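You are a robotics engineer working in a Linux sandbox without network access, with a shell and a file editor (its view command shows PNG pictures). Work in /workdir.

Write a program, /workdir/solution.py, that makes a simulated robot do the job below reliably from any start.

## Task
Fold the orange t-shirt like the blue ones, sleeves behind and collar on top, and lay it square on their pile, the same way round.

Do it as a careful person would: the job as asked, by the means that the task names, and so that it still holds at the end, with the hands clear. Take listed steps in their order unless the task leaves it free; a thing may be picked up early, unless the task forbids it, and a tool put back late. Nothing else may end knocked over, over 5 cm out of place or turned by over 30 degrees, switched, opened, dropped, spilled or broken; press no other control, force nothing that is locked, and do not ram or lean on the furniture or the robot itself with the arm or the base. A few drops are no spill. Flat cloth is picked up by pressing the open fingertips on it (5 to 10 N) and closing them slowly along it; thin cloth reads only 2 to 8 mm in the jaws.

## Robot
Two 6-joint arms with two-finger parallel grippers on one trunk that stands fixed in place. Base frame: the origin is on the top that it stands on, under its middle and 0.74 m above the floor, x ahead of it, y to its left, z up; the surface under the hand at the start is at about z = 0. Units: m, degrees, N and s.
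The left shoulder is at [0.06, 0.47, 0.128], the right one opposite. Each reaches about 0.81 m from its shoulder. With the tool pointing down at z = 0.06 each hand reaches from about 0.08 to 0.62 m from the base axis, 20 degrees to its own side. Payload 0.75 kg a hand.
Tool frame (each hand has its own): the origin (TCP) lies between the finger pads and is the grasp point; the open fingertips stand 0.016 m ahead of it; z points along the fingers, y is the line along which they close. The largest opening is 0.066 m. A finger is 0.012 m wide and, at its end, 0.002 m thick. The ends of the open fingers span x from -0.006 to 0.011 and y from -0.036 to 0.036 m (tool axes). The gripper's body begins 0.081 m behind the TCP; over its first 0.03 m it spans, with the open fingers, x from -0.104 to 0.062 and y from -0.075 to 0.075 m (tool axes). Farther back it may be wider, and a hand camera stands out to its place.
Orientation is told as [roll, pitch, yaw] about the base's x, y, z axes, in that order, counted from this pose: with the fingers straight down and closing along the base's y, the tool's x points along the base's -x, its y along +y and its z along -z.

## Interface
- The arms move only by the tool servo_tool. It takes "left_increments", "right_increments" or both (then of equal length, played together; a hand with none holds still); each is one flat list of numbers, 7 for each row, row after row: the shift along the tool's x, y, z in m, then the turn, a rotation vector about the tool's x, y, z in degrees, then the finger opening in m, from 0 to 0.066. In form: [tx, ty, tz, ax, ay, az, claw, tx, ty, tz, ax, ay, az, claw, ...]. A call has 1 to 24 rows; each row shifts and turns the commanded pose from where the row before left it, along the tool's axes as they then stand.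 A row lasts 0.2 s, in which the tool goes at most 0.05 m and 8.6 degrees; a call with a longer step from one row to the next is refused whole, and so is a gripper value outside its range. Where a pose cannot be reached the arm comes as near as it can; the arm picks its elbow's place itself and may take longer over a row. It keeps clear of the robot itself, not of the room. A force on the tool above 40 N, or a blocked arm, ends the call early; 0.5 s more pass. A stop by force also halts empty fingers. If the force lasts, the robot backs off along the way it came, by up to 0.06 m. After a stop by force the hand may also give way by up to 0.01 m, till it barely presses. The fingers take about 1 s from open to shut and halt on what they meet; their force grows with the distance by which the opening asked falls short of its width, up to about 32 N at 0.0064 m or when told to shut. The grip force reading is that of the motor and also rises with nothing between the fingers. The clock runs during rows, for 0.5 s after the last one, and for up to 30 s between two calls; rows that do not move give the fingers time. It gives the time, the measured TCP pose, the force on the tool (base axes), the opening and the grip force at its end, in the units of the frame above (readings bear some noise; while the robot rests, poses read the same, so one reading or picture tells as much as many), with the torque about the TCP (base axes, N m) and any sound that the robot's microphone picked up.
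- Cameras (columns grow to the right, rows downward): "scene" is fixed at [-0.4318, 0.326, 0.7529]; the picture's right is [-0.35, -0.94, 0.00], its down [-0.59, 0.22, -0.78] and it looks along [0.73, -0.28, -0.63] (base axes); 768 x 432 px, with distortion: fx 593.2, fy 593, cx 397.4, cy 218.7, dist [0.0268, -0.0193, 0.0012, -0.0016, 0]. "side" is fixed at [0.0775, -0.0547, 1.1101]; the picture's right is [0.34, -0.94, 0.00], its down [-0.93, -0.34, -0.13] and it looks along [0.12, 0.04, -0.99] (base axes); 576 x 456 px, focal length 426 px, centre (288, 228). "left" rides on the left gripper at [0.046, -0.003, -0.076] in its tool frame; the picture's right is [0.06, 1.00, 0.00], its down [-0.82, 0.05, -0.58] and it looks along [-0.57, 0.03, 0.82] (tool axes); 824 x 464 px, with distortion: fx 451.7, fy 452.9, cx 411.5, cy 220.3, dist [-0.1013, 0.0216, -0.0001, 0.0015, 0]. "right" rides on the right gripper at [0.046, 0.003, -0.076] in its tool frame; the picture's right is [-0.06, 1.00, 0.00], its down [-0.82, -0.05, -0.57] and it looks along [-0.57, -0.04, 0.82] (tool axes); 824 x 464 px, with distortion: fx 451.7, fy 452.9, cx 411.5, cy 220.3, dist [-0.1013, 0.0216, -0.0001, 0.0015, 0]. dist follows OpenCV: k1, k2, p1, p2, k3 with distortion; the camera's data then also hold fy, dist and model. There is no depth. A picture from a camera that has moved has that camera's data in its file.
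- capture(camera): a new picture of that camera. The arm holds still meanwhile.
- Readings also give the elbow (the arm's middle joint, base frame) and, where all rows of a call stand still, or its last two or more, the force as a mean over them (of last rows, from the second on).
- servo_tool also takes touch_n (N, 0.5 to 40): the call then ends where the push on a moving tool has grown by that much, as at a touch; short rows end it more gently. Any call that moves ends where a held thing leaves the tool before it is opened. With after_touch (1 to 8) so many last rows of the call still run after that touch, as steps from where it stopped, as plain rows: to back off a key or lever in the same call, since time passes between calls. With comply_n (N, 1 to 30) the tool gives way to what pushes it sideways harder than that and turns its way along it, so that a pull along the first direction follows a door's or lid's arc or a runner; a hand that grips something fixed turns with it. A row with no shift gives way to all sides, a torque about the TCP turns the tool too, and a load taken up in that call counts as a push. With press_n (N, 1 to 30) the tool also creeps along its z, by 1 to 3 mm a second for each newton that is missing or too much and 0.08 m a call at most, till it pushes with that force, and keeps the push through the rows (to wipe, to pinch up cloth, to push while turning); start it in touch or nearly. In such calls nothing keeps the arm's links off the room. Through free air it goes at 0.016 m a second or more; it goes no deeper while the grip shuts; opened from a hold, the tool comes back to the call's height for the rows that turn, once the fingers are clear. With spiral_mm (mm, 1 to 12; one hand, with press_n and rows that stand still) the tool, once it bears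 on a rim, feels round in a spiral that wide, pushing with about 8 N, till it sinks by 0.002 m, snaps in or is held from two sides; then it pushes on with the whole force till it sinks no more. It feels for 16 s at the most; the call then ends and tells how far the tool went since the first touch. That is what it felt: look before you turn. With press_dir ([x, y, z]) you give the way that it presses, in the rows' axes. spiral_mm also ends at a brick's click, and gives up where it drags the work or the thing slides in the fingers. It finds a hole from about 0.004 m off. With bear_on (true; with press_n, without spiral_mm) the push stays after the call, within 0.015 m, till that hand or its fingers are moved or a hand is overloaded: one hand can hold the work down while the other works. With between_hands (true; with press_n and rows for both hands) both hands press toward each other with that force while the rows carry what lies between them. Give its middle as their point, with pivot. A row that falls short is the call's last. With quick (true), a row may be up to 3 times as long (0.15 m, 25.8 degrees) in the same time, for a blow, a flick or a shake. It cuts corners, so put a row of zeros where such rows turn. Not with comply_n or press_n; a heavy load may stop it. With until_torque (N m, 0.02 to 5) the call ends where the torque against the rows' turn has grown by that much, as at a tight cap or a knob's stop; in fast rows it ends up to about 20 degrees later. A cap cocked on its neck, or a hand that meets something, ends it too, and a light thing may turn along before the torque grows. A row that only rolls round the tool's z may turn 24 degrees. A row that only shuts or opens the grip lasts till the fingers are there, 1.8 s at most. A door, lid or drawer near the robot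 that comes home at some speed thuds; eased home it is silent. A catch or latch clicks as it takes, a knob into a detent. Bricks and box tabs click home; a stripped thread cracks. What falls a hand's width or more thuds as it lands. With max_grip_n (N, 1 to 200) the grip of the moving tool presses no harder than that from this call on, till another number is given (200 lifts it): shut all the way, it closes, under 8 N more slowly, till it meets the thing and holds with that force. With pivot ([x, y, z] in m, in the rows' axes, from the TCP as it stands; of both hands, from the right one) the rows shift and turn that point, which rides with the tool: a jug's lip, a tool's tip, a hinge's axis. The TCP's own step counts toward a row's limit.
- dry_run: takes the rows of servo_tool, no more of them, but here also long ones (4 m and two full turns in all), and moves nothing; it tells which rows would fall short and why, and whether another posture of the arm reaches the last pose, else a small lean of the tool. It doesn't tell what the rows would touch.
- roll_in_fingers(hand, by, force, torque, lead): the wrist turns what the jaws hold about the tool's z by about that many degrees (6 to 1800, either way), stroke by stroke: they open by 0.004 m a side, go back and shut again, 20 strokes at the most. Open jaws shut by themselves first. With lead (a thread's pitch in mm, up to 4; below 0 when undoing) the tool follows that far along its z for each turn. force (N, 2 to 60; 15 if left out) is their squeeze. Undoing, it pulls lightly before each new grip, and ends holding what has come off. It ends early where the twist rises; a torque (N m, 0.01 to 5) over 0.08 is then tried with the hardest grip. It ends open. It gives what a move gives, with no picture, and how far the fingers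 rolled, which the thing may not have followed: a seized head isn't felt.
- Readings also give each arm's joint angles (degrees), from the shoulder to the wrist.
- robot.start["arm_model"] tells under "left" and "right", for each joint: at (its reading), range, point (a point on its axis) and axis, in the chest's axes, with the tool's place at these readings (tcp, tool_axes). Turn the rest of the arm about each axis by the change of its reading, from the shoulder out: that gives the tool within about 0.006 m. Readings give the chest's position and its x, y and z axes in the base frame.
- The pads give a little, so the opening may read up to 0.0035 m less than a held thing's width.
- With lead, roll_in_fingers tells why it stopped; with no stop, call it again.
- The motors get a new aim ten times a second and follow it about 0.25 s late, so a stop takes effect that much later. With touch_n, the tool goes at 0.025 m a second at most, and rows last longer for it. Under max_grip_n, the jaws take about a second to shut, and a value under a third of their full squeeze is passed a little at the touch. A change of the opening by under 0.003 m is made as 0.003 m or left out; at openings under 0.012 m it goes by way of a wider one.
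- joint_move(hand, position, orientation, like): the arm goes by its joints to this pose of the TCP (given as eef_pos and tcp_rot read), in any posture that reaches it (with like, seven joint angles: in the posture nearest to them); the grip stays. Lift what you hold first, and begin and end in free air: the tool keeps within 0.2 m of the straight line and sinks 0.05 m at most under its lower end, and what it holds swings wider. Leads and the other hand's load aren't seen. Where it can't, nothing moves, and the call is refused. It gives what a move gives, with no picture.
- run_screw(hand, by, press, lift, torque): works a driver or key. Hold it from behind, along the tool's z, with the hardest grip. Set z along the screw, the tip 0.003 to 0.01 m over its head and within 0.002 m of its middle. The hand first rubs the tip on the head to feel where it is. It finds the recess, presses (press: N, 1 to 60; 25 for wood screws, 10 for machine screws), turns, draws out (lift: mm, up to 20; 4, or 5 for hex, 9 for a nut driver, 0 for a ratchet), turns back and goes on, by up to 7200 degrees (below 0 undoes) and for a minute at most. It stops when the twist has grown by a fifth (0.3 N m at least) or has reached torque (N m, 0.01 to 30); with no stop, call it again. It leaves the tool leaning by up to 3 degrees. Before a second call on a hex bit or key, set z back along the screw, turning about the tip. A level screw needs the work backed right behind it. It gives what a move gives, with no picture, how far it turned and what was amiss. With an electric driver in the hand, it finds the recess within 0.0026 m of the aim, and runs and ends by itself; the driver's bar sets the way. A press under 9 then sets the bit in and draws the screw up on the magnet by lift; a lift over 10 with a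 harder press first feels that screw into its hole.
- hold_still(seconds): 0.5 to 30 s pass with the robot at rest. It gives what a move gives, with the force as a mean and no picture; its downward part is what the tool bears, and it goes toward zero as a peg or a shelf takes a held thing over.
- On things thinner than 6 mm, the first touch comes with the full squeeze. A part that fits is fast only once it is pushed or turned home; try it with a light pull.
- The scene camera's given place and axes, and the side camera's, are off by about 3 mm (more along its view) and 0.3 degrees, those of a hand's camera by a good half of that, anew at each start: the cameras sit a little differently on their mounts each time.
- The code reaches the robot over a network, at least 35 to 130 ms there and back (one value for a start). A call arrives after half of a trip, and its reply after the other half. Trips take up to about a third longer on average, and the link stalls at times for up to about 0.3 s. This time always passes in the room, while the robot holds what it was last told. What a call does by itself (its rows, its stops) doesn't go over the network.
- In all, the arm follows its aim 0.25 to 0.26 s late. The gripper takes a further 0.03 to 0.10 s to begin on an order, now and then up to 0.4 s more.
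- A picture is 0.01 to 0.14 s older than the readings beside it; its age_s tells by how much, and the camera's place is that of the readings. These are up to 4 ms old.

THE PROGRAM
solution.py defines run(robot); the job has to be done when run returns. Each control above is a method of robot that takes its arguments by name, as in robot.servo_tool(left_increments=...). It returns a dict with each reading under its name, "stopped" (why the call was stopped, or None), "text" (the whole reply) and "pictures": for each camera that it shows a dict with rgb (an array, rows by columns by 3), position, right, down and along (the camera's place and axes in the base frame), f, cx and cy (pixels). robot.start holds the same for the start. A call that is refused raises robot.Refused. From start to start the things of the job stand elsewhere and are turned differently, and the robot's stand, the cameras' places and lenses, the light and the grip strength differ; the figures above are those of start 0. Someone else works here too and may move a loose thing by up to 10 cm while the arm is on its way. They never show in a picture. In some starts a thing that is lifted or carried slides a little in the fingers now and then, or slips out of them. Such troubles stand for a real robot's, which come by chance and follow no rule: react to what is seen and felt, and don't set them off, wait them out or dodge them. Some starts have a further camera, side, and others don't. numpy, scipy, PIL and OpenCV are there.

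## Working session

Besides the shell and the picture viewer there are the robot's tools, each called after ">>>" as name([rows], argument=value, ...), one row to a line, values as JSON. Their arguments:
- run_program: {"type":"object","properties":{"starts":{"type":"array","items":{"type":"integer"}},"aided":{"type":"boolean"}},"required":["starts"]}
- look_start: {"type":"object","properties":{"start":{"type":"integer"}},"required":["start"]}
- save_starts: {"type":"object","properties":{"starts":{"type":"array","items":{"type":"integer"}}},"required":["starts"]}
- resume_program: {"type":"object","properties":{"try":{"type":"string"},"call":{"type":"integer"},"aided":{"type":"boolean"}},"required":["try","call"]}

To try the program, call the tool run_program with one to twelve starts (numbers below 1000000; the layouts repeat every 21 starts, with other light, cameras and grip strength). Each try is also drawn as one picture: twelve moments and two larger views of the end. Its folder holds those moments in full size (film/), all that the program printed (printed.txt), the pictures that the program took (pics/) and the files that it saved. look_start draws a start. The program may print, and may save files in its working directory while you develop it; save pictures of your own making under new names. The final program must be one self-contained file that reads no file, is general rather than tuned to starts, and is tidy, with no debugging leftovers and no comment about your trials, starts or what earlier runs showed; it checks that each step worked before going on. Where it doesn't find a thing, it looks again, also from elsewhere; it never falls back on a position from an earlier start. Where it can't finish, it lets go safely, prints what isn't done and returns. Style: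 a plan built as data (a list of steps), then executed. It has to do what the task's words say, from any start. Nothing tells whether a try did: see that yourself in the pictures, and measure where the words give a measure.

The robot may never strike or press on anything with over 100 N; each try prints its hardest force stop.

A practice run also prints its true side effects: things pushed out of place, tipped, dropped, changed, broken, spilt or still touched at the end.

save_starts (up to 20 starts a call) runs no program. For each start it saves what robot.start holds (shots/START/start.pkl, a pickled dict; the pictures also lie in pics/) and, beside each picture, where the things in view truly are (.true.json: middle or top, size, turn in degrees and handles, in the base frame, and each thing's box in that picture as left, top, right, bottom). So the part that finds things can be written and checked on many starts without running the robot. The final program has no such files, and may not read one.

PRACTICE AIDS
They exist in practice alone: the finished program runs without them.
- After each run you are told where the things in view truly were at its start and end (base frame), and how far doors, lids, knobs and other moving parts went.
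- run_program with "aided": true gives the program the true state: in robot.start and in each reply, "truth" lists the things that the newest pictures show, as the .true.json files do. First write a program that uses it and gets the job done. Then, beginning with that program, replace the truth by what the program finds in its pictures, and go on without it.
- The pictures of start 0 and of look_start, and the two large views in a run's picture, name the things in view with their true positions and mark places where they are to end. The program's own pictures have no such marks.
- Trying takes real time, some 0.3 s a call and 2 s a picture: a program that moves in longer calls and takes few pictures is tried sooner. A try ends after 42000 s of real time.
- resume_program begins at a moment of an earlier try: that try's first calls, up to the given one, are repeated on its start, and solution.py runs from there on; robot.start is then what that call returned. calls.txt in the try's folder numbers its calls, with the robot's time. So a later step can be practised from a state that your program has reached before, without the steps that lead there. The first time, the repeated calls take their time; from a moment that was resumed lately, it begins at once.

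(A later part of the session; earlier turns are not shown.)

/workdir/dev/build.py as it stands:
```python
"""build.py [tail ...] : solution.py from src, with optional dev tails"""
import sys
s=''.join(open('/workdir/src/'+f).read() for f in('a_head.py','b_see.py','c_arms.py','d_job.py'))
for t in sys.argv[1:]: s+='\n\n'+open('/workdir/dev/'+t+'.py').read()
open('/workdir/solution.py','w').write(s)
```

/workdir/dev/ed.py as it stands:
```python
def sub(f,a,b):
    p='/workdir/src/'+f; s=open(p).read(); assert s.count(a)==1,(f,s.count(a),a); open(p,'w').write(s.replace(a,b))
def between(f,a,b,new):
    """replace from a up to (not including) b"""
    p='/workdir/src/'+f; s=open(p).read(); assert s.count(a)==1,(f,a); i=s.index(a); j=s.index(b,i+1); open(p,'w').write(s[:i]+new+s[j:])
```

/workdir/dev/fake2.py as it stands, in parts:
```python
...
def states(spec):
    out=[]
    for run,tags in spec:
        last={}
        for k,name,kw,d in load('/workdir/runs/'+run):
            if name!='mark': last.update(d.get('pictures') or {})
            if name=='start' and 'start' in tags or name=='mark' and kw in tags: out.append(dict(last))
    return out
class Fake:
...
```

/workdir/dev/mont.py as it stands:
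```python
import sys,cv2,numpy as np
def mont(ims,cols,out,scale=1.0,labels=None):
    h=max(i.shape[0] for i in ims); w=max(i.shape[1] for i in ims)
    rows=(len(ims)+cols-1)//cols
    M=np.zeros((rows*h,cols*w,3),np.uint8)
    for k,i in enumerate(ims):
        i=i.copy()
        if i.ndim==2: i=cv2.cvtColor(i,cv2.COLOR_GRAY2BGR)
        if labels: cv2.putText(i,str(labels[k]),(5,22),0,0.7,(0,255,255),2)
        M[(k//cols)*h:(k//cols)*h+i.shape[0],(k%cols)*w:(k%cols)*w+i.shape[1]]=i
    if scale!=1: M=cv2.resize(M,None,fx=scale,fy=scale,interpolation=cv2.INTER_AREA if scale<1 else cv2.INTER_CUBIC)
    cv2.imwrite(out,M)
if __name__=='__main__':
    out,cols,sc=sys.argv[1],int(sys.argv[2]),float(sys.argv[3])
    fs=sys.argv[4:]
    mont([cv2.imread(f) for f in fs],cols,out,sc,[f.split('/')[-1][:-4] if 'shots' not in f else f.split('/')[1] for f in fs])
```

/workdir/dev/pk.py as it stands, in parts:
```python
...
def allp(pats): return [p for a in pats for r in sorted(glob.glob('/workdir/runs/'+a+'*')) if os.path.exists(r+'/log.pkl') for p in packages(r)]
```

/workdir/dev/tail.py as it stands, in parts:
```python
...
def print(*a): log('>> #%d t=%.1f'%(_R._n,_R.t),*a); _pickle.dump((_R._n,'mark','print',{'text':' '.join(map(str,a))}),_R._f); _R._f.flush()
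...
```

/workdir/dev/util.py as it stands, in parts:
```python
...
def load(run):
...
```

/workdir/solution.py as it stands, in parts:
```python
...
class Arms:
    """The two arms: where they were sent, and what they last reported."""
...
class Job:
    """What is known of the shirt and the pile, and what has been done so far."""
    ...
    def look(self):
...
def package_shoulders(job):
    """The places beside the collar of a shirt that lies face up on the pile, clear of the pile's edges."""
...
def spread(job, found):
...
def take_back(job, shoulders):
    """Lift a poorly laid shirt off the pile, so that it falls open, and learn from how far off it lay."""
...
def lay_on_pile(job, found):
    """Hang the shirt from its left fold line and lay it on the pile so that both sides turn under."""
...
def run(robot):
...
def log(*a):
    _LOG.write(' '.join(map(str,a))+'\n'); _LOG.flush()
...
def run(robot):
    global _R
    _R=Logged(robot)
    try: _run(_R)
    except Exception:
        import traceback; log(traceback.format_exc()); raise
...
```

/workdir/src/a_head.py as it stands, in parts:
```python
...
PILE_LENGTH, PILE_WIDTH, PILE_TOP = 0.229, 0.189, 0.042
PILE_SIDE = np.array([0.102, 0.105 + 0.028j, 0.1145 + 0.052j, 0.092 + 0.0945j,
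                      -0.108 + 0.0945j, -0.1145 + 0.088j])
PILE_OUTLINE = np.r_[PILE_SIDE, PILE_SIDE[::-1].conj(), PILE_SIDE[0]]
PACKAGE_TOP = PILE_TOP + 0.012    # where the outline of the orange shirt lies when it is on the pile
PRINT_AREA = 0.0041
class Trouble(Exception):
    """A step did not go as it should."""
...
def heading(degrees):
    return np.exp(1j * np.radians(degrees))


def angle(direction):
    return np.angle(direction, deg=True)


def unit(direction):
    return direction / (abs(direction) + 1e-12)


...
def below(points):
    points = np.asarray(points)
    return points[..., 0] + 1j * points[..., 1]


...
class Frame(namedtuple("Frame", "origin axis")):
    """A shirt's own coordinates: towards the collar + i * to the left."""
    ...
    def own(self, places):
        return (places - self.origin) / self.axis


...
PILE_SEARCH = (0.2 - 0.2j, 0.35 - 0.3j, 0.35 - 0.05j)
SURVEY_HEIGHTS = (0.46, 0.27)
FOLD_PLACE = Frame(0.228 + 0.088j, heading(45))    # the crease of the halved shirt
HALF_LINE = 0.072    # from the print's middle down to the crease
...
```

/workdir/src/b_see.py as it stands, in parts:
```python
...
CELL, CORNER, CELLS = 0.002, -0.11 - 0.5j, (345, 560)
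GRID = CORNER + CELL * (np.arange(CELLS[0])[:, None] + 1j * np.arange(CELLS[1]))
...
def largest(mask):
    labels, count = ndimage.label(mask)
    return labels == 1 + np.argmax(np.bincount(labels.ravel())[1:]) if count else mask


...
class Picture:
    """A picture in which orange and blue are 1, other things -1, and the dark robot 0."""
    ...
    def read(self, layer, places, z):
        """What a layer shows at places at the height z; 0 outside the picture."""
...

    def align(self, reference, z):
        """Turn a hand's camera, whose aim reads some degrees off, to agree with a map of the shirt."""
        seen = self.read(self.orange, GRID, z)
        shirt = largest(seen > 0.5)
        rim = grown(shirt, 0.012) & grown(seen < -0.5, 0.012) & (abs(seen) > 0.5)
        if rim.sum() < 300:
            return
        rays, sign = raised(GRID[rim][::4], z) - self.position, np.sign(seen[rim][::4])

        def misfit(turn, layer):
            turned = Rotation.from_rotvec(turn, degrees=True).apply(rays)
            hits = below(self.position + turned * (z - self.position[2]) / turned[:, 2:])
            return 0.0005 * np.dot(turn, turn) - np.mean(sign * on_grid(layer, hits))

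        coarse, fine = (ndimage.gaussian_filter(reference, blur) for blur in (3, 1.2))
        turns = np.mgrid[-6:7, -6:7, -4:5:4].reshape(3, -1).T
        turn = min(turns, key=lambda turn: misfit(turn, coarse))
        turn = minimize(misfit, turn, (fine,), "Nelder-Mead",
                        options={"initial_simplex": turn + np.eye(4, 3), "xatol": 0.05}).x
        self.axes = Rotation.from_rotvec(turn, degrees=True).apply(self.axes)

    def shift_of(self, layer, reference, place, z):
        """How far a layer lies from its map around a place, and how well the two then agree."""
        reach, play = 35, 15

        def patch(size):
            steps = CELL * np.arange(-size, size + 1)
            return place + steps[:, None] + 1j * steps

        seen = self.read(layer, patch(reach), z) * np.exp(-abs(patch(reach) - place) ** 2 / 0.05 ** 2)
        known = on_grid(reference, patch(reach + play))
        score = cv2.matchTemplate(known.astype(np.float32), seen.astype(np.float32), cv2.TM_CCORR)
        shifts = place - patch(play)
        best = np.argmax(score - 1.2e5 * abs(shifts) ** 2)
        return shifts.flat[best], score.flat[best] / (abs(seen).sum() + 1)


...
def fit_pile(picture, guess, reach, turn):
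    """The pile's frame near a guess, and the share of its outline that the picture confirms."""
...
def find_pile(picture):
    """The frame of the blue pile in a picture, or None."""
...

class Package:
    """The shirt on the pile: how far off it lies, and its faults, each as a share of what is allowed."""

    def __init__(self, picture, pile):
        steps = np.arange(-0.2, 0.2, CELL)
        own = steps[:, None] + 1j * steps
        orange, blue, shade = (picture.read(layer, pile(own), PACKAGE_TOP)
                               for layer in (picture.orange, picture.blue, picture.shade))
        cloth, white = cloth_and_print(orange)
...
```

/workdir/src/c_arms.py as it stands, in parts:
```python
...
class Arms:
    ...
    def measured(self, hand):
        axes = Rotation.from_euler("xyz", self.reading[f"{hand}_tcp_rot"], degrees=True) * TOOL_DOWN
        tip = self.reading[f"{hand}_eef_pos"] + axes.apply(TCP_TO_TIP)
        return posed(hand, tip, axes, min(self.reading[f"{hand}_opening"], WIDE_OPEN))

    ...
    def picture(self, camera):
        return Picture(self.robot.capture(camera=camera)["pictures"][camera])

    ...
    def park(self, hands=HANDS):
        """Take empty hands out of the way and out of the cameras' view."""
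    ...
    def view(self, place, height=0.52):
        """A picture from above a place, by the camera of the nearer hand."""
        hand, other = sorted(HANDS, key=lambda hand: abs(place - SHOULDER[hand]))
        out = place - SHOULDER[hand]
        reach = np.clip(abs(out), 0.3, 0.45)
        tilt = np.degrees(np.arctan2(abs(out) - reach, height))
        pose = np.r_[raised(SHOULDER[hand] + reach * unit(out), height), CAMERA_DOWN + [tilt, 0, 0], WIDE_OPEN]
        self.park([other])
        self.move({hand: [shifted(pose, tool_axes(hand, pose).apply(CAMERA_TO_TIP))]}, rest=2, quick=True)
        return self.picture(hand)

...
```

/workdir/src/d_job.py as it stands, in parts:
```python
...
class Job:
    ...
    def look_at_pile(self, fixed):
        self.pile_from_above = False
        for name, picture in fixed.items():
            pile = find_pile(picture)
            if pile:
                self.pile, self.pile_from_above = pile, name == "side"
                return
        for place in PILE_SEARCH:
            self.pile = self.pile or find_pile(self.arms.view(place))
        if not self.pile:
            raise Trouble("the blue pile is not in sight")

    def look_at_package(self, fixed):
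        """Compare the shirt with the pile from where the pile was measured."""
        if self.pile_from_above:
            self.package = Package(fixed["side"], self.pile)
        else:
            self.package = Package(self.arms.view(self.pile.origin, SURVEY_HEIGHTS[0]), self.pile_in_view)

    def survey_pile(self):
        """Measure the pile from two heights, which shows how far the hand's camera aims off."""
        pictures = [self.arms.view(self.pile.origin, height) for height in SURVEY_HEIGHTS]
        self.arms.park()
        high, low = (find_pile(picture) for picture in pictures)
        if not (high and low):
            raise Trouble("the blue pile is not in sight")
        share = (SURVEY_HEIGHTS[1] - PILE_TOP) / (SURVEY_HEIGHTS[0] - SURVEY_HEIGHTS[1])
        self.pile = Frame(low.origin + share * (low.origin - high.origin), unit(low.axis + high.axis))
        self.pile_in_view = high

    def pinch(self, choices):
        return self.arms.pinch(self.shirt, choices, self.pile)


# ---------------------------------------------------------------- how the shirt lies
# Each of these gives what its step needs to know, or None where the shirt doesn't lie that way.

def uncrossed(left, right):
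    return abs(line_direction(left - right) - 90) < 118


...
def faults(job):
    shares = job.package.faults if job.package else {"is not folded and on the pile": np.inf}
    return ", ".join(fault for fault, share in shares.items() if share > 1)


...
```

```bash
cd /workdir; for d in runs/071*; do echo $d; grep ERR $d/log.txt; done
```

```text
runs/071_start111
ERR side (-2+10j) -0.9
ERR scene (-2+9j) 1.3
ERR    out (-9+4j) agree 0.99
ERR    out (-15-1j) agree 0.99
ERR out (-12-1j) 1.8
ERR    down (-5+2j) agree 0.99
ERR    down (-11-0j) agree 0.99
ERR down (-8-2j) 1.9
ERR high (-19+8j) -0.4
ERR high (-18+8j) -0.5
runs/071_start116
ERR side (1-5j) 0.0
ERR scene (4+10j) -2.5
ERR    out (-10-1j) agree 0.99
ERR    out (-7-4j) agree 0.99
ERR out (-9-1j) -0.8
ERR    down (-4-0j) agree 0.99
ERR    down (3-3j) agree 0.99
ERR down (-0+2j) -2.2
ERR high (-14-4j) -0.2
ERR high (-13+10j) -1.4
runs/071_start12
ERR side (-2-3j) -0.2
ERR scene (-12+8j) -1.5
ERR    out (2-7j) agree 0.99
ERR    out (1-3j) agree 0.96
ERR out (1-6j) 0.3
ERR    down (-1+11j) agree 0.99
ERR    down (-2+2j) agree 0.98
ERR down (-1+6j) 0.1
ERR high (23+20j) -3.6
ERR high (23+20j) -3.3
runs/071_start123
ERR side (-5-2j) 0.4
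ERR scene None None
runs/071_start18
ERR side (-3-5j) -1.8
ERR scene None None
runs/071_start19
ERR side (-0-7j) -1.2
ERR scene None None
runs/071_start654321
ERR side None None
ERR scene (5-1j) -0.7
ERR    out (-8-3j) agree 0.99
ERR    out (-7-4j) agree 0.99
ERR out (-8-3j) -0.1
ERR    down (-2-2j) agree 1.00
ERR    down (-2-2j) agree 0.99
ERR down (-2-2j) -0.1
ERR high (6+0j) 5.0
ERR high (5-0j) 5.7
runs/071_start7
ERR side (-8+0j) 0.4
ERR scene (3+0j) 0.7
ERR    out 8j agree 0.99
ERR    out (-7+12j) agree 0.96
ERR out (-3+7j) 2.0
ERR    down (-4+8j) agree 1.00
ERR    down (-12+19j) agree 0.99
ERR down (-8+10j) 2.2
ERR high (15+32j) -1.7
ERR high (9+32j) -2.0
```

View /workdir/runs/071_start18/film.png

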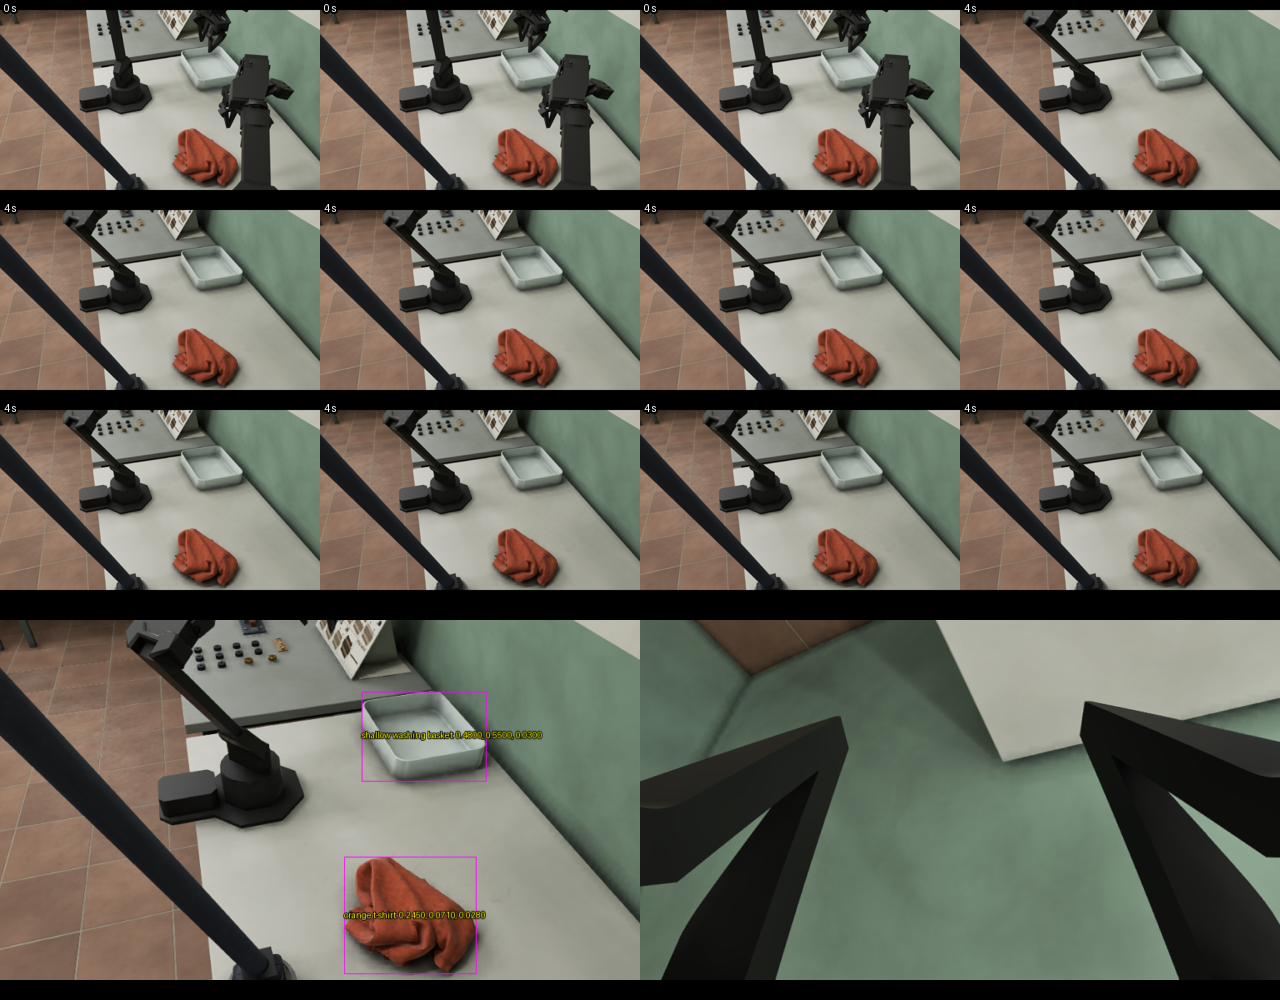

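```bash
cd /workdir; python3 dev/build.py; cat dev/t22.py; cat dev/util.py | head -60
```

```text
from pk import *
sys.path.insert(0,'/workdir'); import solution as S
from pack import top
ims=[];labs=[]
for p in allp(sys.argv[1:]):
    pile=S.Frame(*p['pile']); pic=S.Picture(p['pics']['side']); sh=S.Shirt(p['seen']/100 if p['seen'] is not None and p['seen'].shape==S.CELLS else pic.read(pic.orange,S.GRID,.054))
    own=pile.own(sh.places); A=np.array([S.span(own,across=b) for b in(-.06,-.045,.045,.06)]); B=np.array([S.span(own,along=a) for a in(-.08,-.04,0,.04)])
    (cx,cy),(w,h),an=cv2.minAreaRect(np.c_[own.real,own.imag].astype(np.float32)); area=len(own)*4e-6
    if 45<an%180<135: w,h=h,w
    t=p['truth'] or {}
    pr=pile.own(sh.white.mean())-complex(cx,cy) if len(sh.white) else 0
    print('%-8s top %.3f open %.2f | size %3.0f %3.0f mid %3.0f %3.0f turn %3.0f fill %.3f area %.4f print %.4f at %3.0f %3.0f | a'%(p['label'],t.get('top_z') or 0,t.get('lies_open',0),w*1e3,h*1e3,cx*1e3,cy*1e3,(an+45)%90-45,area/(w+.002)/(h+.002),area,len(sh.white)*4e-6,pr.real*1e3,pr.imag*1e3),np.round(np.median(A,0)*1e3),'b',np.round(np.median(B,0)*1e3),'box',np.round(1e3*np.array([own.real.min(),own.real.max(),own.imag.min(),own.imag.max()])))
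    im,m,k,px,u,v=top(p['pics']['side'],(pile.origin.real,pile.origin.imag),S.angle(pile.axis),.055,.15); cv2.rectangle(im,(px(.0945),px(.1145)),(px(-.0945),px(-.1145)),(0,255,255),1); ims.append(im); labs.append(p['label'])
mont(ims,7,'/workdir/view/b.png',.85,labs)
import pickle,cv2,numpy as np,json,sys
sys.path.insert(0,'/workdir/dev')
from mont import mont
np.set_printoptions(precision=3,suppress=True,linewidth=200)
def load(run):
    out=[]
    with open(run+'/log.pkl','rb') as f:
        while True:
            try: n,name,kw,d=pickle.load(f)
            except EOFError: break
            if isinstance(d,dict):
                for c,p in (d.get('pictures') or {}).items():
                    p['rgb']=cv2.imdecode(p['rgb'],1)
            out.append((n,name,kw,d))
    return out
def project(pic,P):
    d=np.asarray(P,float)-pic['position']
    z=d@pic['along']; z=np.where(z>1e-3,z,np.nan); x=d@pic['right']/z; y=d@pic['down']/z
    if 'dist' in pic:
        k1,k2,p1,p2,k3=pic['dist']; r=x*x+y*y; g=1+k1*r+k2*r*r+k3*r**3
        g=np.where(r<2,g,np.nan)
        x,y=x*g+2*p1*x*y+p2*(r+2*x*x),y*g+p1*(r+2*y*y)+2*p2*x*y
    return np.stack([x*pic['f']+pic['cx'],y*pic.get('fy',pic['f'])+pic['cy']],-1)
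def ortho(pic,z=0,res=.002,x=(-.2,.7),y=(-.65,.85)):
    X,Y=np.meshgrid(np.arange(x[1],x[0],-res),np.arange(y[1],y[0],-res),indexing='ij')
    uv=np.nan_to_num(project(pic,np.stack([X,Y,X*0+z],-1)),nan=-9).astype(np.float32)
    im=cv2.remap(pic['rgb'],uv[...,0],uv[...,1],cv2.INTER_LINEAR)[...,::-1].copy()
    return im
def grid(im,res=.002,x=(-.2,.7),y=(-.65,.85)):
    for a in np.arange(-.2,.9,.1):
        for b in np.arange(-.7,.9,.1):
            cv2.drawMarker(im,(int(round((y[1]-b)/res)),int(round((x[1]-a)/res))),(0,255,255) if abs(a)>1e-6 or abs(b)>1e-6 else (0,0,255),0,5,1)
    return im
```

```bash
cd /workdir/dev; cat pk.py; cat > t33.py <<'EOF'
from pk import *
from util import load
import glob
sys.path.insert(0,'/workdir'); import solution as S
for r in sorted(glob.glob('../runs/071*')):
    L=load(r); last=None; out=[]
    for n,name,kw,d in L:
        if name=='capture': last=d['pictures'].get('right')
        if name=='mark' and kw=='corner' and d['name']=='down':
            t=d['pile_now']; T=S.Frame(S.below(t['centre']),S.heading(t['yaw']+90))
            f,c=S.fit_pile(S.Picture(last),S.Frame(*d['pile']),.03,10)
            out.append((np.round((T.own(f(d['own']))-d['own'])*1000),round(c,2),round(S.angle(f.axis/T.axis),1)))
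    print(r[-12:],out)
ims=[];labs=[]
for p in allp(['069*','070*','067*','068*']):
    pile=S.Frame(*p['pile']); pic=S.Picture(p['pics']['side'])
    f,c=S.fit_pile(pic,S.Frame(pile(.012-.01j),pile.axis*S.heading(3)),.045,10)
    a,b=S.Package(pic,pile),S.Package(pic,f)
    print(p['label'],np.round(pile.own(f.origin)*1000),round(S.angle(f.axis/pile.axis),1),round(c,2),a.offset and np.round(a.offset*1000),'%.2f %.2f'%(max(a.faults.values()),max(b.faults.values())),[round(x.faults.get('sticks out',9),2) for x in(a,b)])
EOF
python3 t33.py
```

```text
"""cache of package pictures"""
import sys,glob,os; sys.path.insert(0,'/workdir/dev')
from util import *
def packages(run):
    f=run+'/packs.pkl'
    if os.path.exists(f): return pickle.load(open(f,'rb'))
    last={}; out=[]; lab=run.split('/')[-1].replace('_start',':')
    for n,name,kw,d in load(run):
        if name!='mark': last.update(d.get('pictures') or {}); continue
        if kw=='end' or kw=='look' and 'package' in d.get('left_at',{}):
            p=d.get('pile_now'); true=p and (complex(*p['centre'][:2]),np.exp(1j*np.radians(p['yaw']+90)))
            if not(true or d.get('pile')): continue
            out.append(dict(label=lab,n=n,pics=dict(last),pile=d.get('pile') or true,true=true,truth=d['truth_now'],seen=d.get('seen')))
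    pickle.dump(out,open(f,'wb')); return out
def allp(pats): return [p for a in pats for r in sorted(glob.glob('/workdir/runs/'+a+'*')) if os.path.exists(r+'/log.pkl') for p in packages(r)]
071_start111 [(np.complex128(2-3j), np.float64(0.33), np.float64(4.3)), (np.complex128(-11-4j), np.float64(0.26), np.float64(-1.8))]
071_start116 [(np.complex128(2+3j), np.float64(0.27), np.float64(4.0)), (np.complex128(-6-4j), np.float64(0.19), np.float64(-1.8))]
/071_start12 [(np.complex128(6+11j), np.float64(0.26), np.float64(-1.3)), (np.complex128(-4+6j), np.float64(0.3), np.float64(3.5))]
071_start123 []
/071_start18 []
/071_start19 []
_start654321 [(np.complex128(11+7j), np.float64(0.22), np.float64(3.0)), (np.complex128(-5-5j), np.float64(0.23), np.float64(-3.5))]
s/071_start7 [(np.complex128(39+37j), np.float64(0.11), np.float64(10.6)), (np.complex128(-11+17j), np.float64(0.2), np.float64(-4.0))]
070:10 (4+4j) 3.6 0.3 (-24+5j) 3.62 3.85 [np.float64(3.62), np.float64(3.85)]
070:123456 (10-0j) 3.2 0.34 (-20+1j) 4.56 4.91 [np.float64(4.56), np.float64(4.91)]
070:3 (8+3j) 5.9 0.3 (-24+8j) 4.68 4.91 [np.float64(4.68), np.float64(4.91)]
070:9 (-2+1j) 0.7 0.33 (-33+1j) 4.09 3.97 [np.float64(4.09), np.float64(3.97)]
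070:900001 (11+3j) 5.1 0.36 (-18+7j) 4.09 4.79 [np.float64(4.09), np.float64(4.79)]
068:124 (2-13j) -0.3 0.57 (2-3j) 1.37 1.38 [np.float64(0.79), np.float64(0.79)]
```

```bash
cd /workdir/dev; sed -i "s/allp(\['069\*','070\*','067\*','068\*'\])/allp(['04*','05*','06*'])/; s/^for r in sorted(glob.glob('..\/runs\/071\*'))/for r in []/" t33.py; python3 t33.py 2>&1 | sed 's/np.float64//g' | tail -70
```

```text
040:47 (4+1j) 0.1 0.38 (17+3j) 1.64 1.54 [(1.15), (1.03)]
041:47 (2+12j) -0.5 0.5 (35+15j) 2.48 1.94 [(1.62), (1.5)]
042:47 (3+8j) -2.9 0.39 (23+7j) 1.83 1.68 [(1.26), (1.26)]
043:47 (3-5j) -2.5 0.46 (24-4j) 2.03 2.05 [(1.03), (1.03)]
044:47 (3+0j) 0.2 0.52 (8-8j) 1.82 1.87 [(1.38), (1.15)]
045:47 (2+0j) 0.5 0.34 (-25-7j) 2.56 2.68 [(2.56), (2.68)]
048:47 (2-1j) -1.4 0.49 (19+6j) 1.75 1.70 [(0.56), (0.44)]
049:47 (3-3j) -0.9 0.44 (14-1j) 1.34 1.29 [(0.91), (0.79)]
050:47 (3+7j) -2.7 0.52 (7+8j) 1.42 1.19 [(0.68), (0.32)]
051:47 (3+11j) -2.2 0.53 (8+13j) 1.09 1.09 [(0.91), (0.44)]
052:64 (4+16j) 2.0 0.31 (-11+19j) 1.26 1.15 [(1.26), (1.15)]
052:66 (5+8j) 0.3 0.34 (4+6j) 1.50 1.34 [(1.5), (1.26)]
052:75 (-1+14j) 0.8 0.3 (12+14j) 1.62 1.29 [(1.62), (1.26)]
052:75 (-1+12j) 1.2 0.3 (13+14j) 1.62 1.21 [(1.62), (1.15)]
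052:81 (1-0j) 2.0 0.46 (-12+3j) 1.18 1.13 [(0.68), (0.68)]
054:72 (-0-11j) -4.9 0.3 (-7-7j) 0.79 0.77 [(0.79), (0.68)]
055:72 (2-3j) 0.4 0.63 (-11-3j) 1.02 1.07 [(0.44), (0.56)]
056:72 (7+8j) 0.7 0.36 (-7+11j) 1.13 1.26 [(0.79), (1.26)]
057:72 (1-3j) -1.0 0.64 (-11-4j) 1.19 1.18 [(0.32), (0.32)]
058:72 (2+5j) 2.9 0.56 (-12+8j) 1.07 1.16 [(0.68), (0.68)]
059:72 (3+5j) 0.5 0.54 (-11+4j) 1.06 1.16 [(0.56), (0.79)]
060:72 (1-2j) -0.8 0.63 (-11-4j) 1.21 1.20 [(0.32), (0.32)]
061:105 (-13+5j) -3.0 0.37 (7+7j) 0.88 1.50 [(0.68), (1.5)]
061:105 (-15+14j) -11.3 0.3 (2+8j) 0.96 1.85 [(0.79), (1.85)]
061:105 (-22-0j) -14.3 0.32 (-2+9j) 0.96 1.71 [(0.68), (1.38)]
061:108 (14-0j) 3.5 0.44 (8+7j) 1.36 1.00 [(1.03), (0.79)]
061:108 (4+4j) 0.8 0.29 (6+13j) 2.13 2.13 [(1.62), (1.85)]
061:110 (3+0j) 0.6 0.44 (-3+4j) 0.89 0.87 [(0.32), (0.32)]
061:112 (10+0j) -0.2 0.31 (3+3j) 1.20 1.16 [(0.56), (0.68)]
061:116 (-11+11j) 1.1 0.37 None inf inf [9, 9]
061:117 (16-11j) 14.8 0.24 (2+10j) 1.46 2.56 [(1.38), (2.56)]
061:121 5j -0.5 0.51 (2+6j) 0.79 0.79 [(0.68), (0.79)]
061:123 (-8+10j) 2.8 0.19 (-21+19j) 1.85 1.39 [(1.85), (1.38)]
061:124 (-0-8j) 1.2 0.43 (-2+16j) 1.79 2.09 [(1.74), (2.09)]
061:125 (10-19j) 2.4 0.35 (-10+42j) 3.62 4.68 [(3.62), (4.68)]
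068:124 (2-13j) -0.3 0.57 (2-3j) 1.37 1.38 [(0.79), (0.79)]
```

```bash
cd /workdir/dev; cat > e36.py <<'EOF'
from ed import *
sub('b_see.py','''    def shift_of(self, layer, reference, place, z):
        """How far a layer lies from its map around a place, and how well the two then agree."""
        reach, play = 35, 15
''','''    def shift_of(self, layer, reference, place, z, radius=0.05):
        """How far a layer lies from its map around a place, and how well the two then agree."""
        reach, play = round(1.4 * radius / CELL), 15
''')
sub('b_see.py','** 2 / 0.05 ** 2)','** 2 / radius ** 2)')
sub('b_see.py','''class Package:''','''def pile_shift(picture, pile, place, radius):
    """How far the pile's edges around a place lie off its frame in a hand's picture."""
    own = pile.own(GRID)
    collar_end = np.interp(abs(own.imag), PILE_SIDE[:4].imag, PILE_SIDE[:4].real)
    inside = (abs(own.imag) < PILE_WIDTH / 2) & (own.real > -PILE_LENGTH / 2) & (own.real < collar_end)
    return picture.shift_of(picture.blue, 2.0 * inside - 1, place, PILE_TOP - 0.004, radius)[0]


class Package:''')
between('d_job.py','    def look_at_package(self, fixed):','    def pinch(self, choices):','''    def look_at_package(self, fixed):
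        """Compare the shirt with the pile from where the pile was measured."""
        if self.pile_from_above:
            self.package = Package(fixed["side"], self.pile)
        else:
            self.arms.park()
            picture, (origin, axis) = self.arms.view(self.pile.origin), self.pile_in_view
            origin += pile_shift(picture, self.pile_in_view, origin, 0.15)
            self.package = Package(picture, Frame(origin, axis))

    def survey_pile(self):
        """Measure the pile's far corners from close above, where it matters little that a hand's camera aims off."""
        for _ in range(3):
            right, left = corners = self.pile(FAR_CORNERS)
            shifts = [pile_shift(self.arms.view(corner, CLOSE_UP), self.pile, corner, 0.05) for corner in corners]
            right, left = corners + shifts
            axis = -1j * unit(left - right)
            self.pile = Frame((left + right) / 2 - FAR_CORNERS.mean() * axis, axis)
            if max(map(abs, shifts)) < 0.022 and abs(abs(left - right) - PILE_WIDTH) < 0.02:
                break
        self.arms.park()
        self.pile_in_view = find_pile(self.arms.view(self.pile.origin))
        self.arms.park()
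        if not self.pile_in_view:
            self.pile = None
            raise Trouble("the blue pile is not where it was seen")

''')
sub('d_job.py','            right, left = corners = self.pile(FAR_CORNERS)','            corners = self.pile(FAR_CORNERS)')
sub('a_head.py','SURVEY_HEIGHTS = (0.46, 0.27)\n',"CLOSE_UP = PILE_TOP + 0.14    # a hand camera's height for a close look at the pile\n")
sub('a_head.py','PACKAGE_TOP =','FAR_CORNERS = np.array([PILE_SIDE[3].conj(), PILE_SIDE[3]])\nPACKAGE_TOP =')
sub('c_arms.py','reach = np.clip(abs(out), 0.3, 0.45)','reach = np.clip(abs(out), 0.3, 0.45) if height > CLOSE_UP else abs(out)')
EOF
python3 e36.py; cd ..; python3 dev/build.py; cd dev; cat > t34.py <<'EOF'
from pk import *
sys.path.insert(0,'/workdir'); import solution as S
for p in allp(['05*','06*']):
    pile=S.Frame(*p['pile']); pic=S.Picture(p['pics']['side'])
    out=[]
    for e in(0,.014,-.014,.014j,-.014j):
        g=S.Frame(pile(e),pile.axis); s=S.pile_shift(pic,g,g.origin,.15); out.append(np.round(pile.own(g.origin+s)*1000))
    a=S.Package(pic,pile)
    print(p['label'],*out,'|',a.offset and np.round(a.offset*1000))
EOF
python3 t34.py
```

```text
050:47 (-4+6j) (-4+6j) (-4+6j) (-4+6j) (-4+0j) | (7+8j)
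051:47 (-4+8j) (-4+8j) (-4+8j) (-4+8j) (-4+2j) | (8+13j)
052:64 (-7+12j) (-1+12j) (-15+13j) (-11+13j) (-4+12j) | (-11+19j)
052:66 (-3+3j) (-3+2j) (-2+3j) (-2+3j) (-2+4j) | (4+6j)
052:75 (-1+8j) (-2+7j) (-2+7j) (-2+7j) (-2+7j) | (12+14j)
052:75 (-1+8j) (-2+7j) (-2+7j) (-2+7j) (-2+7j) | (13+14j)
052:81 0j (-1-0j) (-2+1j) (-2+1j) (-0+1j) | (-12+3j)
054:72 (1-8j) -9j (-1-6j) (-1-3j) (1-11j) | (-7-7j)
055:72 (1-2j) (2-2j) (1-1j) (1-2j) -1j | (-11-3j)
056:72 (5+4j) (6+6j) (6+4j) (5+5j) (5+4j) | (-7+11j)
057:72 0j (1+0j) (1-1j) (1-1j) (2-1j) | (-11-4j)
058:72 (1+4j) 4j (1+5j) (1+4j) 5j | (-12+8j)
059:72 (3+5j) (2+5j) (1+5j) (1+4j) (2+6j) | (-11+4j)
060:72 0j (1+0j) (1-1j) (1-1j) (2-1j) | (-11-4j)
061:105 (-14+7j) (-12+7j) (-15+6j) (-13+7j) (-15+7j) | (7+7j)
061:105 (-17+4j) (-15+4j) (-17+5j) (-17+6j) (-16+5j) | (2+8j)
061:105 (-19+4j) (-17+3j) (-21+5j) (-21+5j) (-20+4j) | (-2+9j)
061:108 (-2+1j) (-3+2j) (-2+1j) (-3+1j) (-2+0j) | (8+7j)
061:108 (-3+1j) (-3+1j) (-3-1j) (-2+1j) (-3-0j) | (6+13j)
061:110 2j 2j 2j (-0+2j) 2j | (-3+4j)
061:112 (4-2j) (6-7j) (3-1j) (5+1j) (3-7j) | (3+3j)
061:116 (-16+10j) (-15+10j) (-17+10j) (-16+11j) (-14+10j) | None
061:117 0j (2+4j) (-1-1j) (-0+3j) -3j | (2+10j)
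061:121 (4+2j) (5+1j) (3+1j) (3+3j) (2-11j) | (2+6j)
061:123 (-5+3j) (-5+3j) (-5+4j) (-6+4j) (-3-9j) | (-21+19j)
061:124 (-0+6j) (1+4j) 6j (-0+6j) 1j | (-2+16j)
061:125 (3-5j) (5-7j) (-0-2j) (2-0j) (2-14j) | (-10+42j)
068:124 (1+4j) (1+4j) (2+4j) (1+5j) (1+2j) | (2-3j)
```

```bash
cd /workdir/dev; cat > t35.py <<'EOF'
from util import *
import glob
sys.path.insert(0,'/workdir'); import solution as S
ims=[];labs=[]
for r in sorted(glob.glob('../runs/071*')):
    for n,name,kw,d in load(r):
        if name=='capture' and 'side' in d['pictures']:
            p=d['pictures']['side']; ims.append(p['rgb'][...,::-1].copy()); 
            pic=S.Picture(p); blue=S.largest(pic.read(pic.blue,S.GRID,.042)>.5)
            c=S.fit_pile(pic,S.Frame(S.GRID[blue].mean(),1),.06,50)[1] if blue.any() else 0
            labs.append(r[-6:]+' %.2f'%c); break
mont(ims,4,'/workdir/view/b.png',.6,labs)
EOF
python3 t35.py
```

```text
(no output)
```

View /workdir/view/b.png

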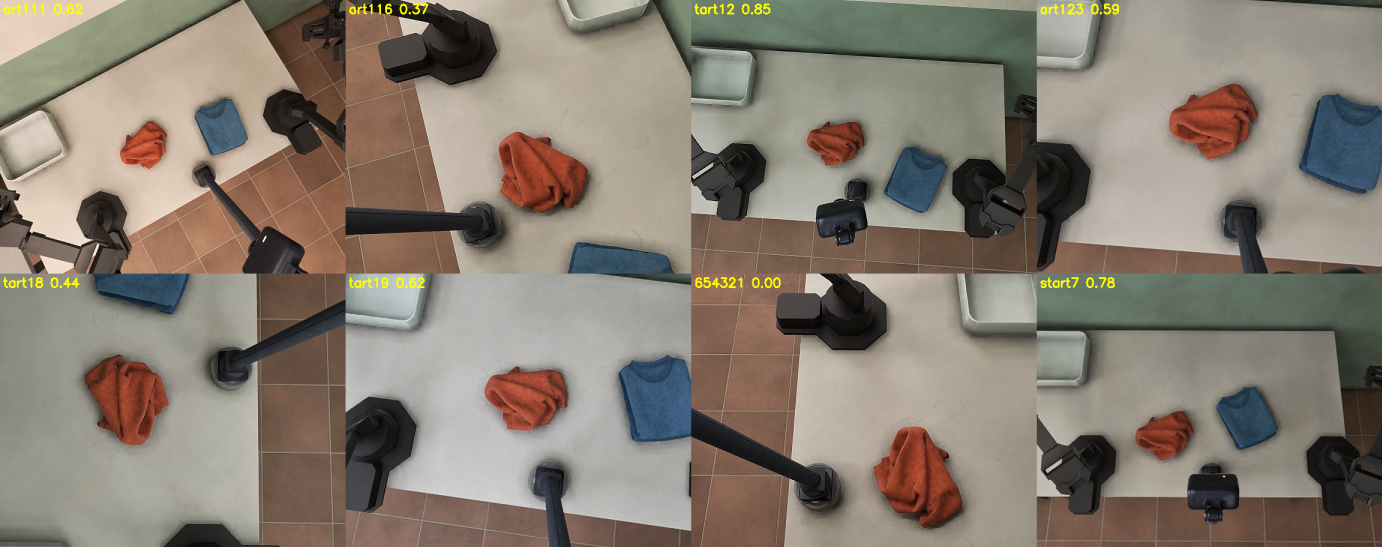

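```bash
cd /workdir/dev; cat > e37.py <<'EOF'
from ed import *
sub('b_see.py','''    def align(self, reference, z):''','''    def covers(self, places, z):
        return self.read(self.shade, places, z).all()

    def align(self, reference, z):''')
sub('d_job.py','''                self.pile, self.pile_from_above = pile, name == "side"
''','''                self.pile = pile
                self.pile_from_above = name == "side" and picture.covers(pile(1.25 * PILE_OUTLINE), PACKAGE_TOP)
''')
EOF
python3 e37.py; cd ..; echo "MOST_STEPS, STEPS_TO_REDO = 30, 4" > dev/short.py; python3 dev/build.py tail short; python3 dev/fake2.py | grep -E '>>|Error|Trace' | head -20; cat dev/fake2.py | head -50; cat /tmp/f4.py
```

```text
>> #5 t=1.3 draw the shirt out
>> #19 t=20.5 open it by its ends
>> #37 t=37.5 lay it across by a shoulder
>> #55 t=55.9 turn it over
>> #76 t=81.1 open it by hem and sleeve
>> #94 t=98.9 draw the shirt out
>> #108 t=117.3 draw the shirt out
>> #127 t=139.9 draw the shirt out
>> #146 t=162.5 draw the shirt out
>> #165 t=185.1 draw the shirt out
>> #184 t=207.7 draw the shirt out
>> #203 t=230.3 open it by its ends
>> #203 t=230.3   the place to pinch is out of reach
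>> #203 t=230.3 draw the shirt out
>> #222 t=252.9 open it by its ends
>> #222 t=252.9   the place to pinch is out of reach
>> #222 t=252.9 draw the shirt out
>> #241 t=275.5 open it by its ends
>> #241 t=275.5   the place to pinch is out of reach
>> #241 t=275.5 draw the shirt out
"""dry check of solution.py: a kinematic stand-in that shows a series of still states"""
import sys,os,time; sys.path.insert(0,'/workdir/dev')
from util import *
from scipy.spatial.transform import Rotation as Rot
R0=np.diag([-1.,1,-1])
def states(spec):
    out=[]
    for run,tags in spec:
        last={}
        for k,name,kw,d in load('/workdir/runs/'+run):
            if name!='mark': last.update(d.get('pictures') or {})
            if name=='start' and 'start' in tags or name=='mark' and kw in tags: out.append(dict(last))
    return out
class Fake:
    class Refused(Exception): pass
    def __init__(s,S):
        s.S=S; s.k=-1; s.rep=dict(pickle.load(open('/workdir/shots/7/start.pkl','rb'))); s.start=dict(s.rep); s.rep['pictures']={}
        s.P={h:(np.array(s.rep[h+'_eef_pos']),Rot.from_euler('xyz',s.rep[h+'_tcp_rot'],degrees=True).as_matrix()@R0) for h in('left','right')}
    def capture(s,camera):
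        if camera=='side': s.k=min(s.k+1,len(s.S)-1)
        return dict(s.rep,pictures={camera:s.S[s.k]['scene' if camera=='scene' else 'side']},text='')
    def dry_run(s,**kw): return {'text':'every row is in reach','stopped':None}
    def joint_move(s,hand,position,orientation,like):
        print('   resync',np.array(position)-s.P[hand][0]); s.P[hand]=np.array(position),Rot.from_euler('xyz',orientation,degrees=True).as_matrix()@R0; return dict(s.rep,text='',stopped=None)
    def servo_tool(s,**kw):
        r=dict(s.rep,text='',stopped=None,pictures={})
        for h in s.P:
            if h+'_increments' not in kw: continue
            p,R=s.P[h]; rows=np.reshape(kw[h+'_increments'],(-1,7)); k=3 if kw.get('quick') else 1
            assert np.isfinite(rows).all() and np.linalg.norm(rows[:,:3],axis=1).max()<=.05*k and np.linalg.norm(rows[:,3:6],axis=1).max()<=8.6*k and len(rows)<=24,rows
            for w in rows: p=p+R@w[:3]; R=R@Rot.from_rotvec(w[3:6],degrees=True).as_matrix()
            s.P[h]=p,R; q=p-[0,0,.02*np.hypot(p[0]-.06,abs(p[1]-(.47 if h=='left' else -.47)))]
            r[h+'_eef_pos']=list(q); r[h+'_tcp_rot']=list(Rot.from_matrix(R@R0).as_euler('xyz',degrees=True)); r[h+'_opening']=max(.003,w[6]); r[h+'_wrist_force']=[0,0,12. if q[2]<.015 else 0]; r[h+'_gripper_force']=30
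        r['time']=s.rep['time']+.5+.2*len(rows); s.rep=r; return r
if __name__=='__main__':
    S=states([('007_start7',('start','lay1','two0')),('007_start1',('two1',)),('007_start7',('two2',)),('029_start7',('half',)),('035_start7',('done',))])
    D="/tmp/999_start0"; os.makedirs(D,exist_ok=True); f=Fake(S); os.chdir(D); sys.path.insert(0,'/workdir'); import solution; t=time.process_time(); solution.run(f); print('cpu',time.process_time()-t); print(open('log.txt').read())
import sys,os; sys.path.insert(0,'/workdir/dev'); sys.path.insert(0,'/workdir')
from fake2 import *
St=states([('029_start7',('half',))]); D="/tmp/999_start0"; os.makedirs(D,exist_ok=True); f=Fake(St); os.chdir(D)
import solution as S
def r(robot):
    job=S.Job(robot); job.look(); S.Arms.aim=lambda *a:None
    job.pile=S.Frame(.233-.251j,S.heading(-14))
    S.lay_again(job,(S.FOLD_PLACE,.229))
S._run=r; S.run(f); t=open('log.txt').read(); print(t[-1500:]); print(f.rep['time'])
```

```bash
cd /workdir; cat dev/t16.py; cat > /tmp/f5.py <<'EOF'
import sys,os; sys.path.insert(0,'/workdir/dev'); sys.path.insert(0,'/workdir')
from fake2 import *
St=states([('029_start7',('half',))]*1+[('035_start7',('done',))]); D="/tmp/999_start0"; os.makedirs(D,exist_ok=True); f=Fake(St); os.chdir(D)
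import solution as S
def r(robot):
    job=S.Job(robot); job.look(); S.Arms.aim=lambda *a:None
    job.left_at={'crease':0}
    job.pile_from_above=False
    S.lay_on_pile(job,(S.FOLD_PLACE,.229)); job.look(); print(job.package.faults)
    job.pile_from_above=True; job.look()
    b=S.package_shoulders(job); S.log(b)
    if b is not None: S.take_back(job,b)
    S.spread(job,([.42+.3j,.42+.1j],True))
S._run=r; S.run(f); t=open('log.txt').read(); print(t[-2500:]); print(f.rep['time'])
EOF
python3 /tmp/f5.py 2>&1 | tail -40
```

```text
from looks import *
import solution as S, types
for l in sum([looks(a) for a in sys.argv[1:]],[]):
    if not l['prev'].startswith(('open','lay it ac','spread','!','turn')): continue
    t=l['truth']; sh=S.Shirt(l['seen']/100.); C=np.array([c[0]+1j*c[1] for c in t['own_corners']])
    job=types.SimpleNamespace(shirt=sh,left_at=l.get('left_at',{}),draws=0,missed=[])
    s='%-7s %-6s'%(l['label'],l['prev'][:6]); nm=lambda r:','.join('%s%d'%('hhss'[abs(C-p).argmin()],1000*abs(C-p).min()) for p in r)
    for k,f in (('C',S.diagonals),('S',S.open_sides),('F',S.side_to_turn)):
        r=f(job)
        if r: s+=' %s(%s)'%(k,nm(r[0]))
    if S.shoulders(job): s+=' P'
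    if S.spread_frame(job): s+=' H'
    print(s,end=' | ')
  !! #49 servo_tool: 
#49 t=56.1 real=1 grips 
    press #49 t=56.1 left [ 0.251 -0.059 -0.005] [30.  4.  7.] err [-0. -0.  0.] F [0, 0, 12.0] op 0.032 30
    press #49 t=56.1 right [ 0.31  -0.168  0.016] [12. 28. 65.] err [-0.  0.  0.] F [0, 0, 0] op 0.032 30
  !! #50 servo_tool: 
  !! #51 servo_tool: 
  !! #52 servo_tool: 
    hold #52 t=60.0 left [0.31  0.072 0.36 ] [ 26. -15. -29.] err [-0. -0.  0.] F [0, 0, 0] op 0.003 30
    hold #52 t=60.0 right [ 0.31  -0.072  0.36 ] [26. 15. 29.] err [-0.  0.  0.] F [0, 0, 0] op 0.003 30
#53 t=60.0 real=1 hang 
  !! #54 servo_tool: 
    hold #54 t=61.9 left [0.205 0.252 0.43 ] [ 26. -16. -30.] err [-0. -0.  0.] F [0, 0, 0] op 0.003 30
    hold #54 t=61.9 right [0.205 0.108 0.43 ] [60.  7. 16.] err [-0.  0.  0.] F [0, 0, 0] op 0.003 30
#55 t=61.9 real=1 hang 
  !! #56 servo_tool: 
    hold #56 t=65.4 left [0.485 0.252 0.02 ] [ 15. -26. -59.] err [ 0. -0.  0.] F [0, 0, 0] op 0.003 30
    hold #56 t=65.4 right [0.485 0.108 0.02 ] [41. 17. 34.] err [-0.  0.  0.] F [0, 0, 0] op 0.003 30
#57 t=65.4 real=1 hang 
  !! #58 servo_tool: 
  !! #59 servo_tool: 
  !! #62 servo_tool: 
  !! #63 servo_tool: 
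  !! #64 servo_tool: 
#64 t=71.1 real=1 grips 
    press #64 t=71.1 left [ 0.42   0.3   -0.002] [  0.   0. -65.] err [ 0. -0. -0.] F [0, 0, 12.0] op 0.036 30
    press #64 t=71.1 right [ 0.42   0.1   -0.002] [29.  9. 15.] err [-0.  0.  0.] F [0, 0, 12.0] op 0.036 30
  !! #65 servo_tool: 
  !! #66 servo_tool: 
  !! #67 servo_tool: 
    hold #67 t=75.8 left [0.205 0.3   0.43 ] [ 16.   0. -42.] err [ 0. -0.  0.] F [0, 0, 0] op 0.003 30
    hold #67 t=75.8 right [0.205 0.06  0.43 ] [51. -0.  8.] err [-0.  0.  0.] F [0, 0, 0] op 0.003 30
#68 t=75.8 real=1 hang 
  !! #69 servo_tool: 
    hold #69 t=79.3 left [0.485 0.3   0.02 ] [  0.  -0. -68.] err [ 0. -0. -0.] F [0, 0, 0] op 0.003 30
    hold #69 t=79.3 right [0.485 0.06  0.02 ] [27. -0. 27.] err [-0.  0.  0.] F [0, 0, 0] op 0.003 30
#70 t=79.3 real=1 hang 
  !! #71 servo_tool: 
  !! #72 servo_tool: 

81.30000000000001
```

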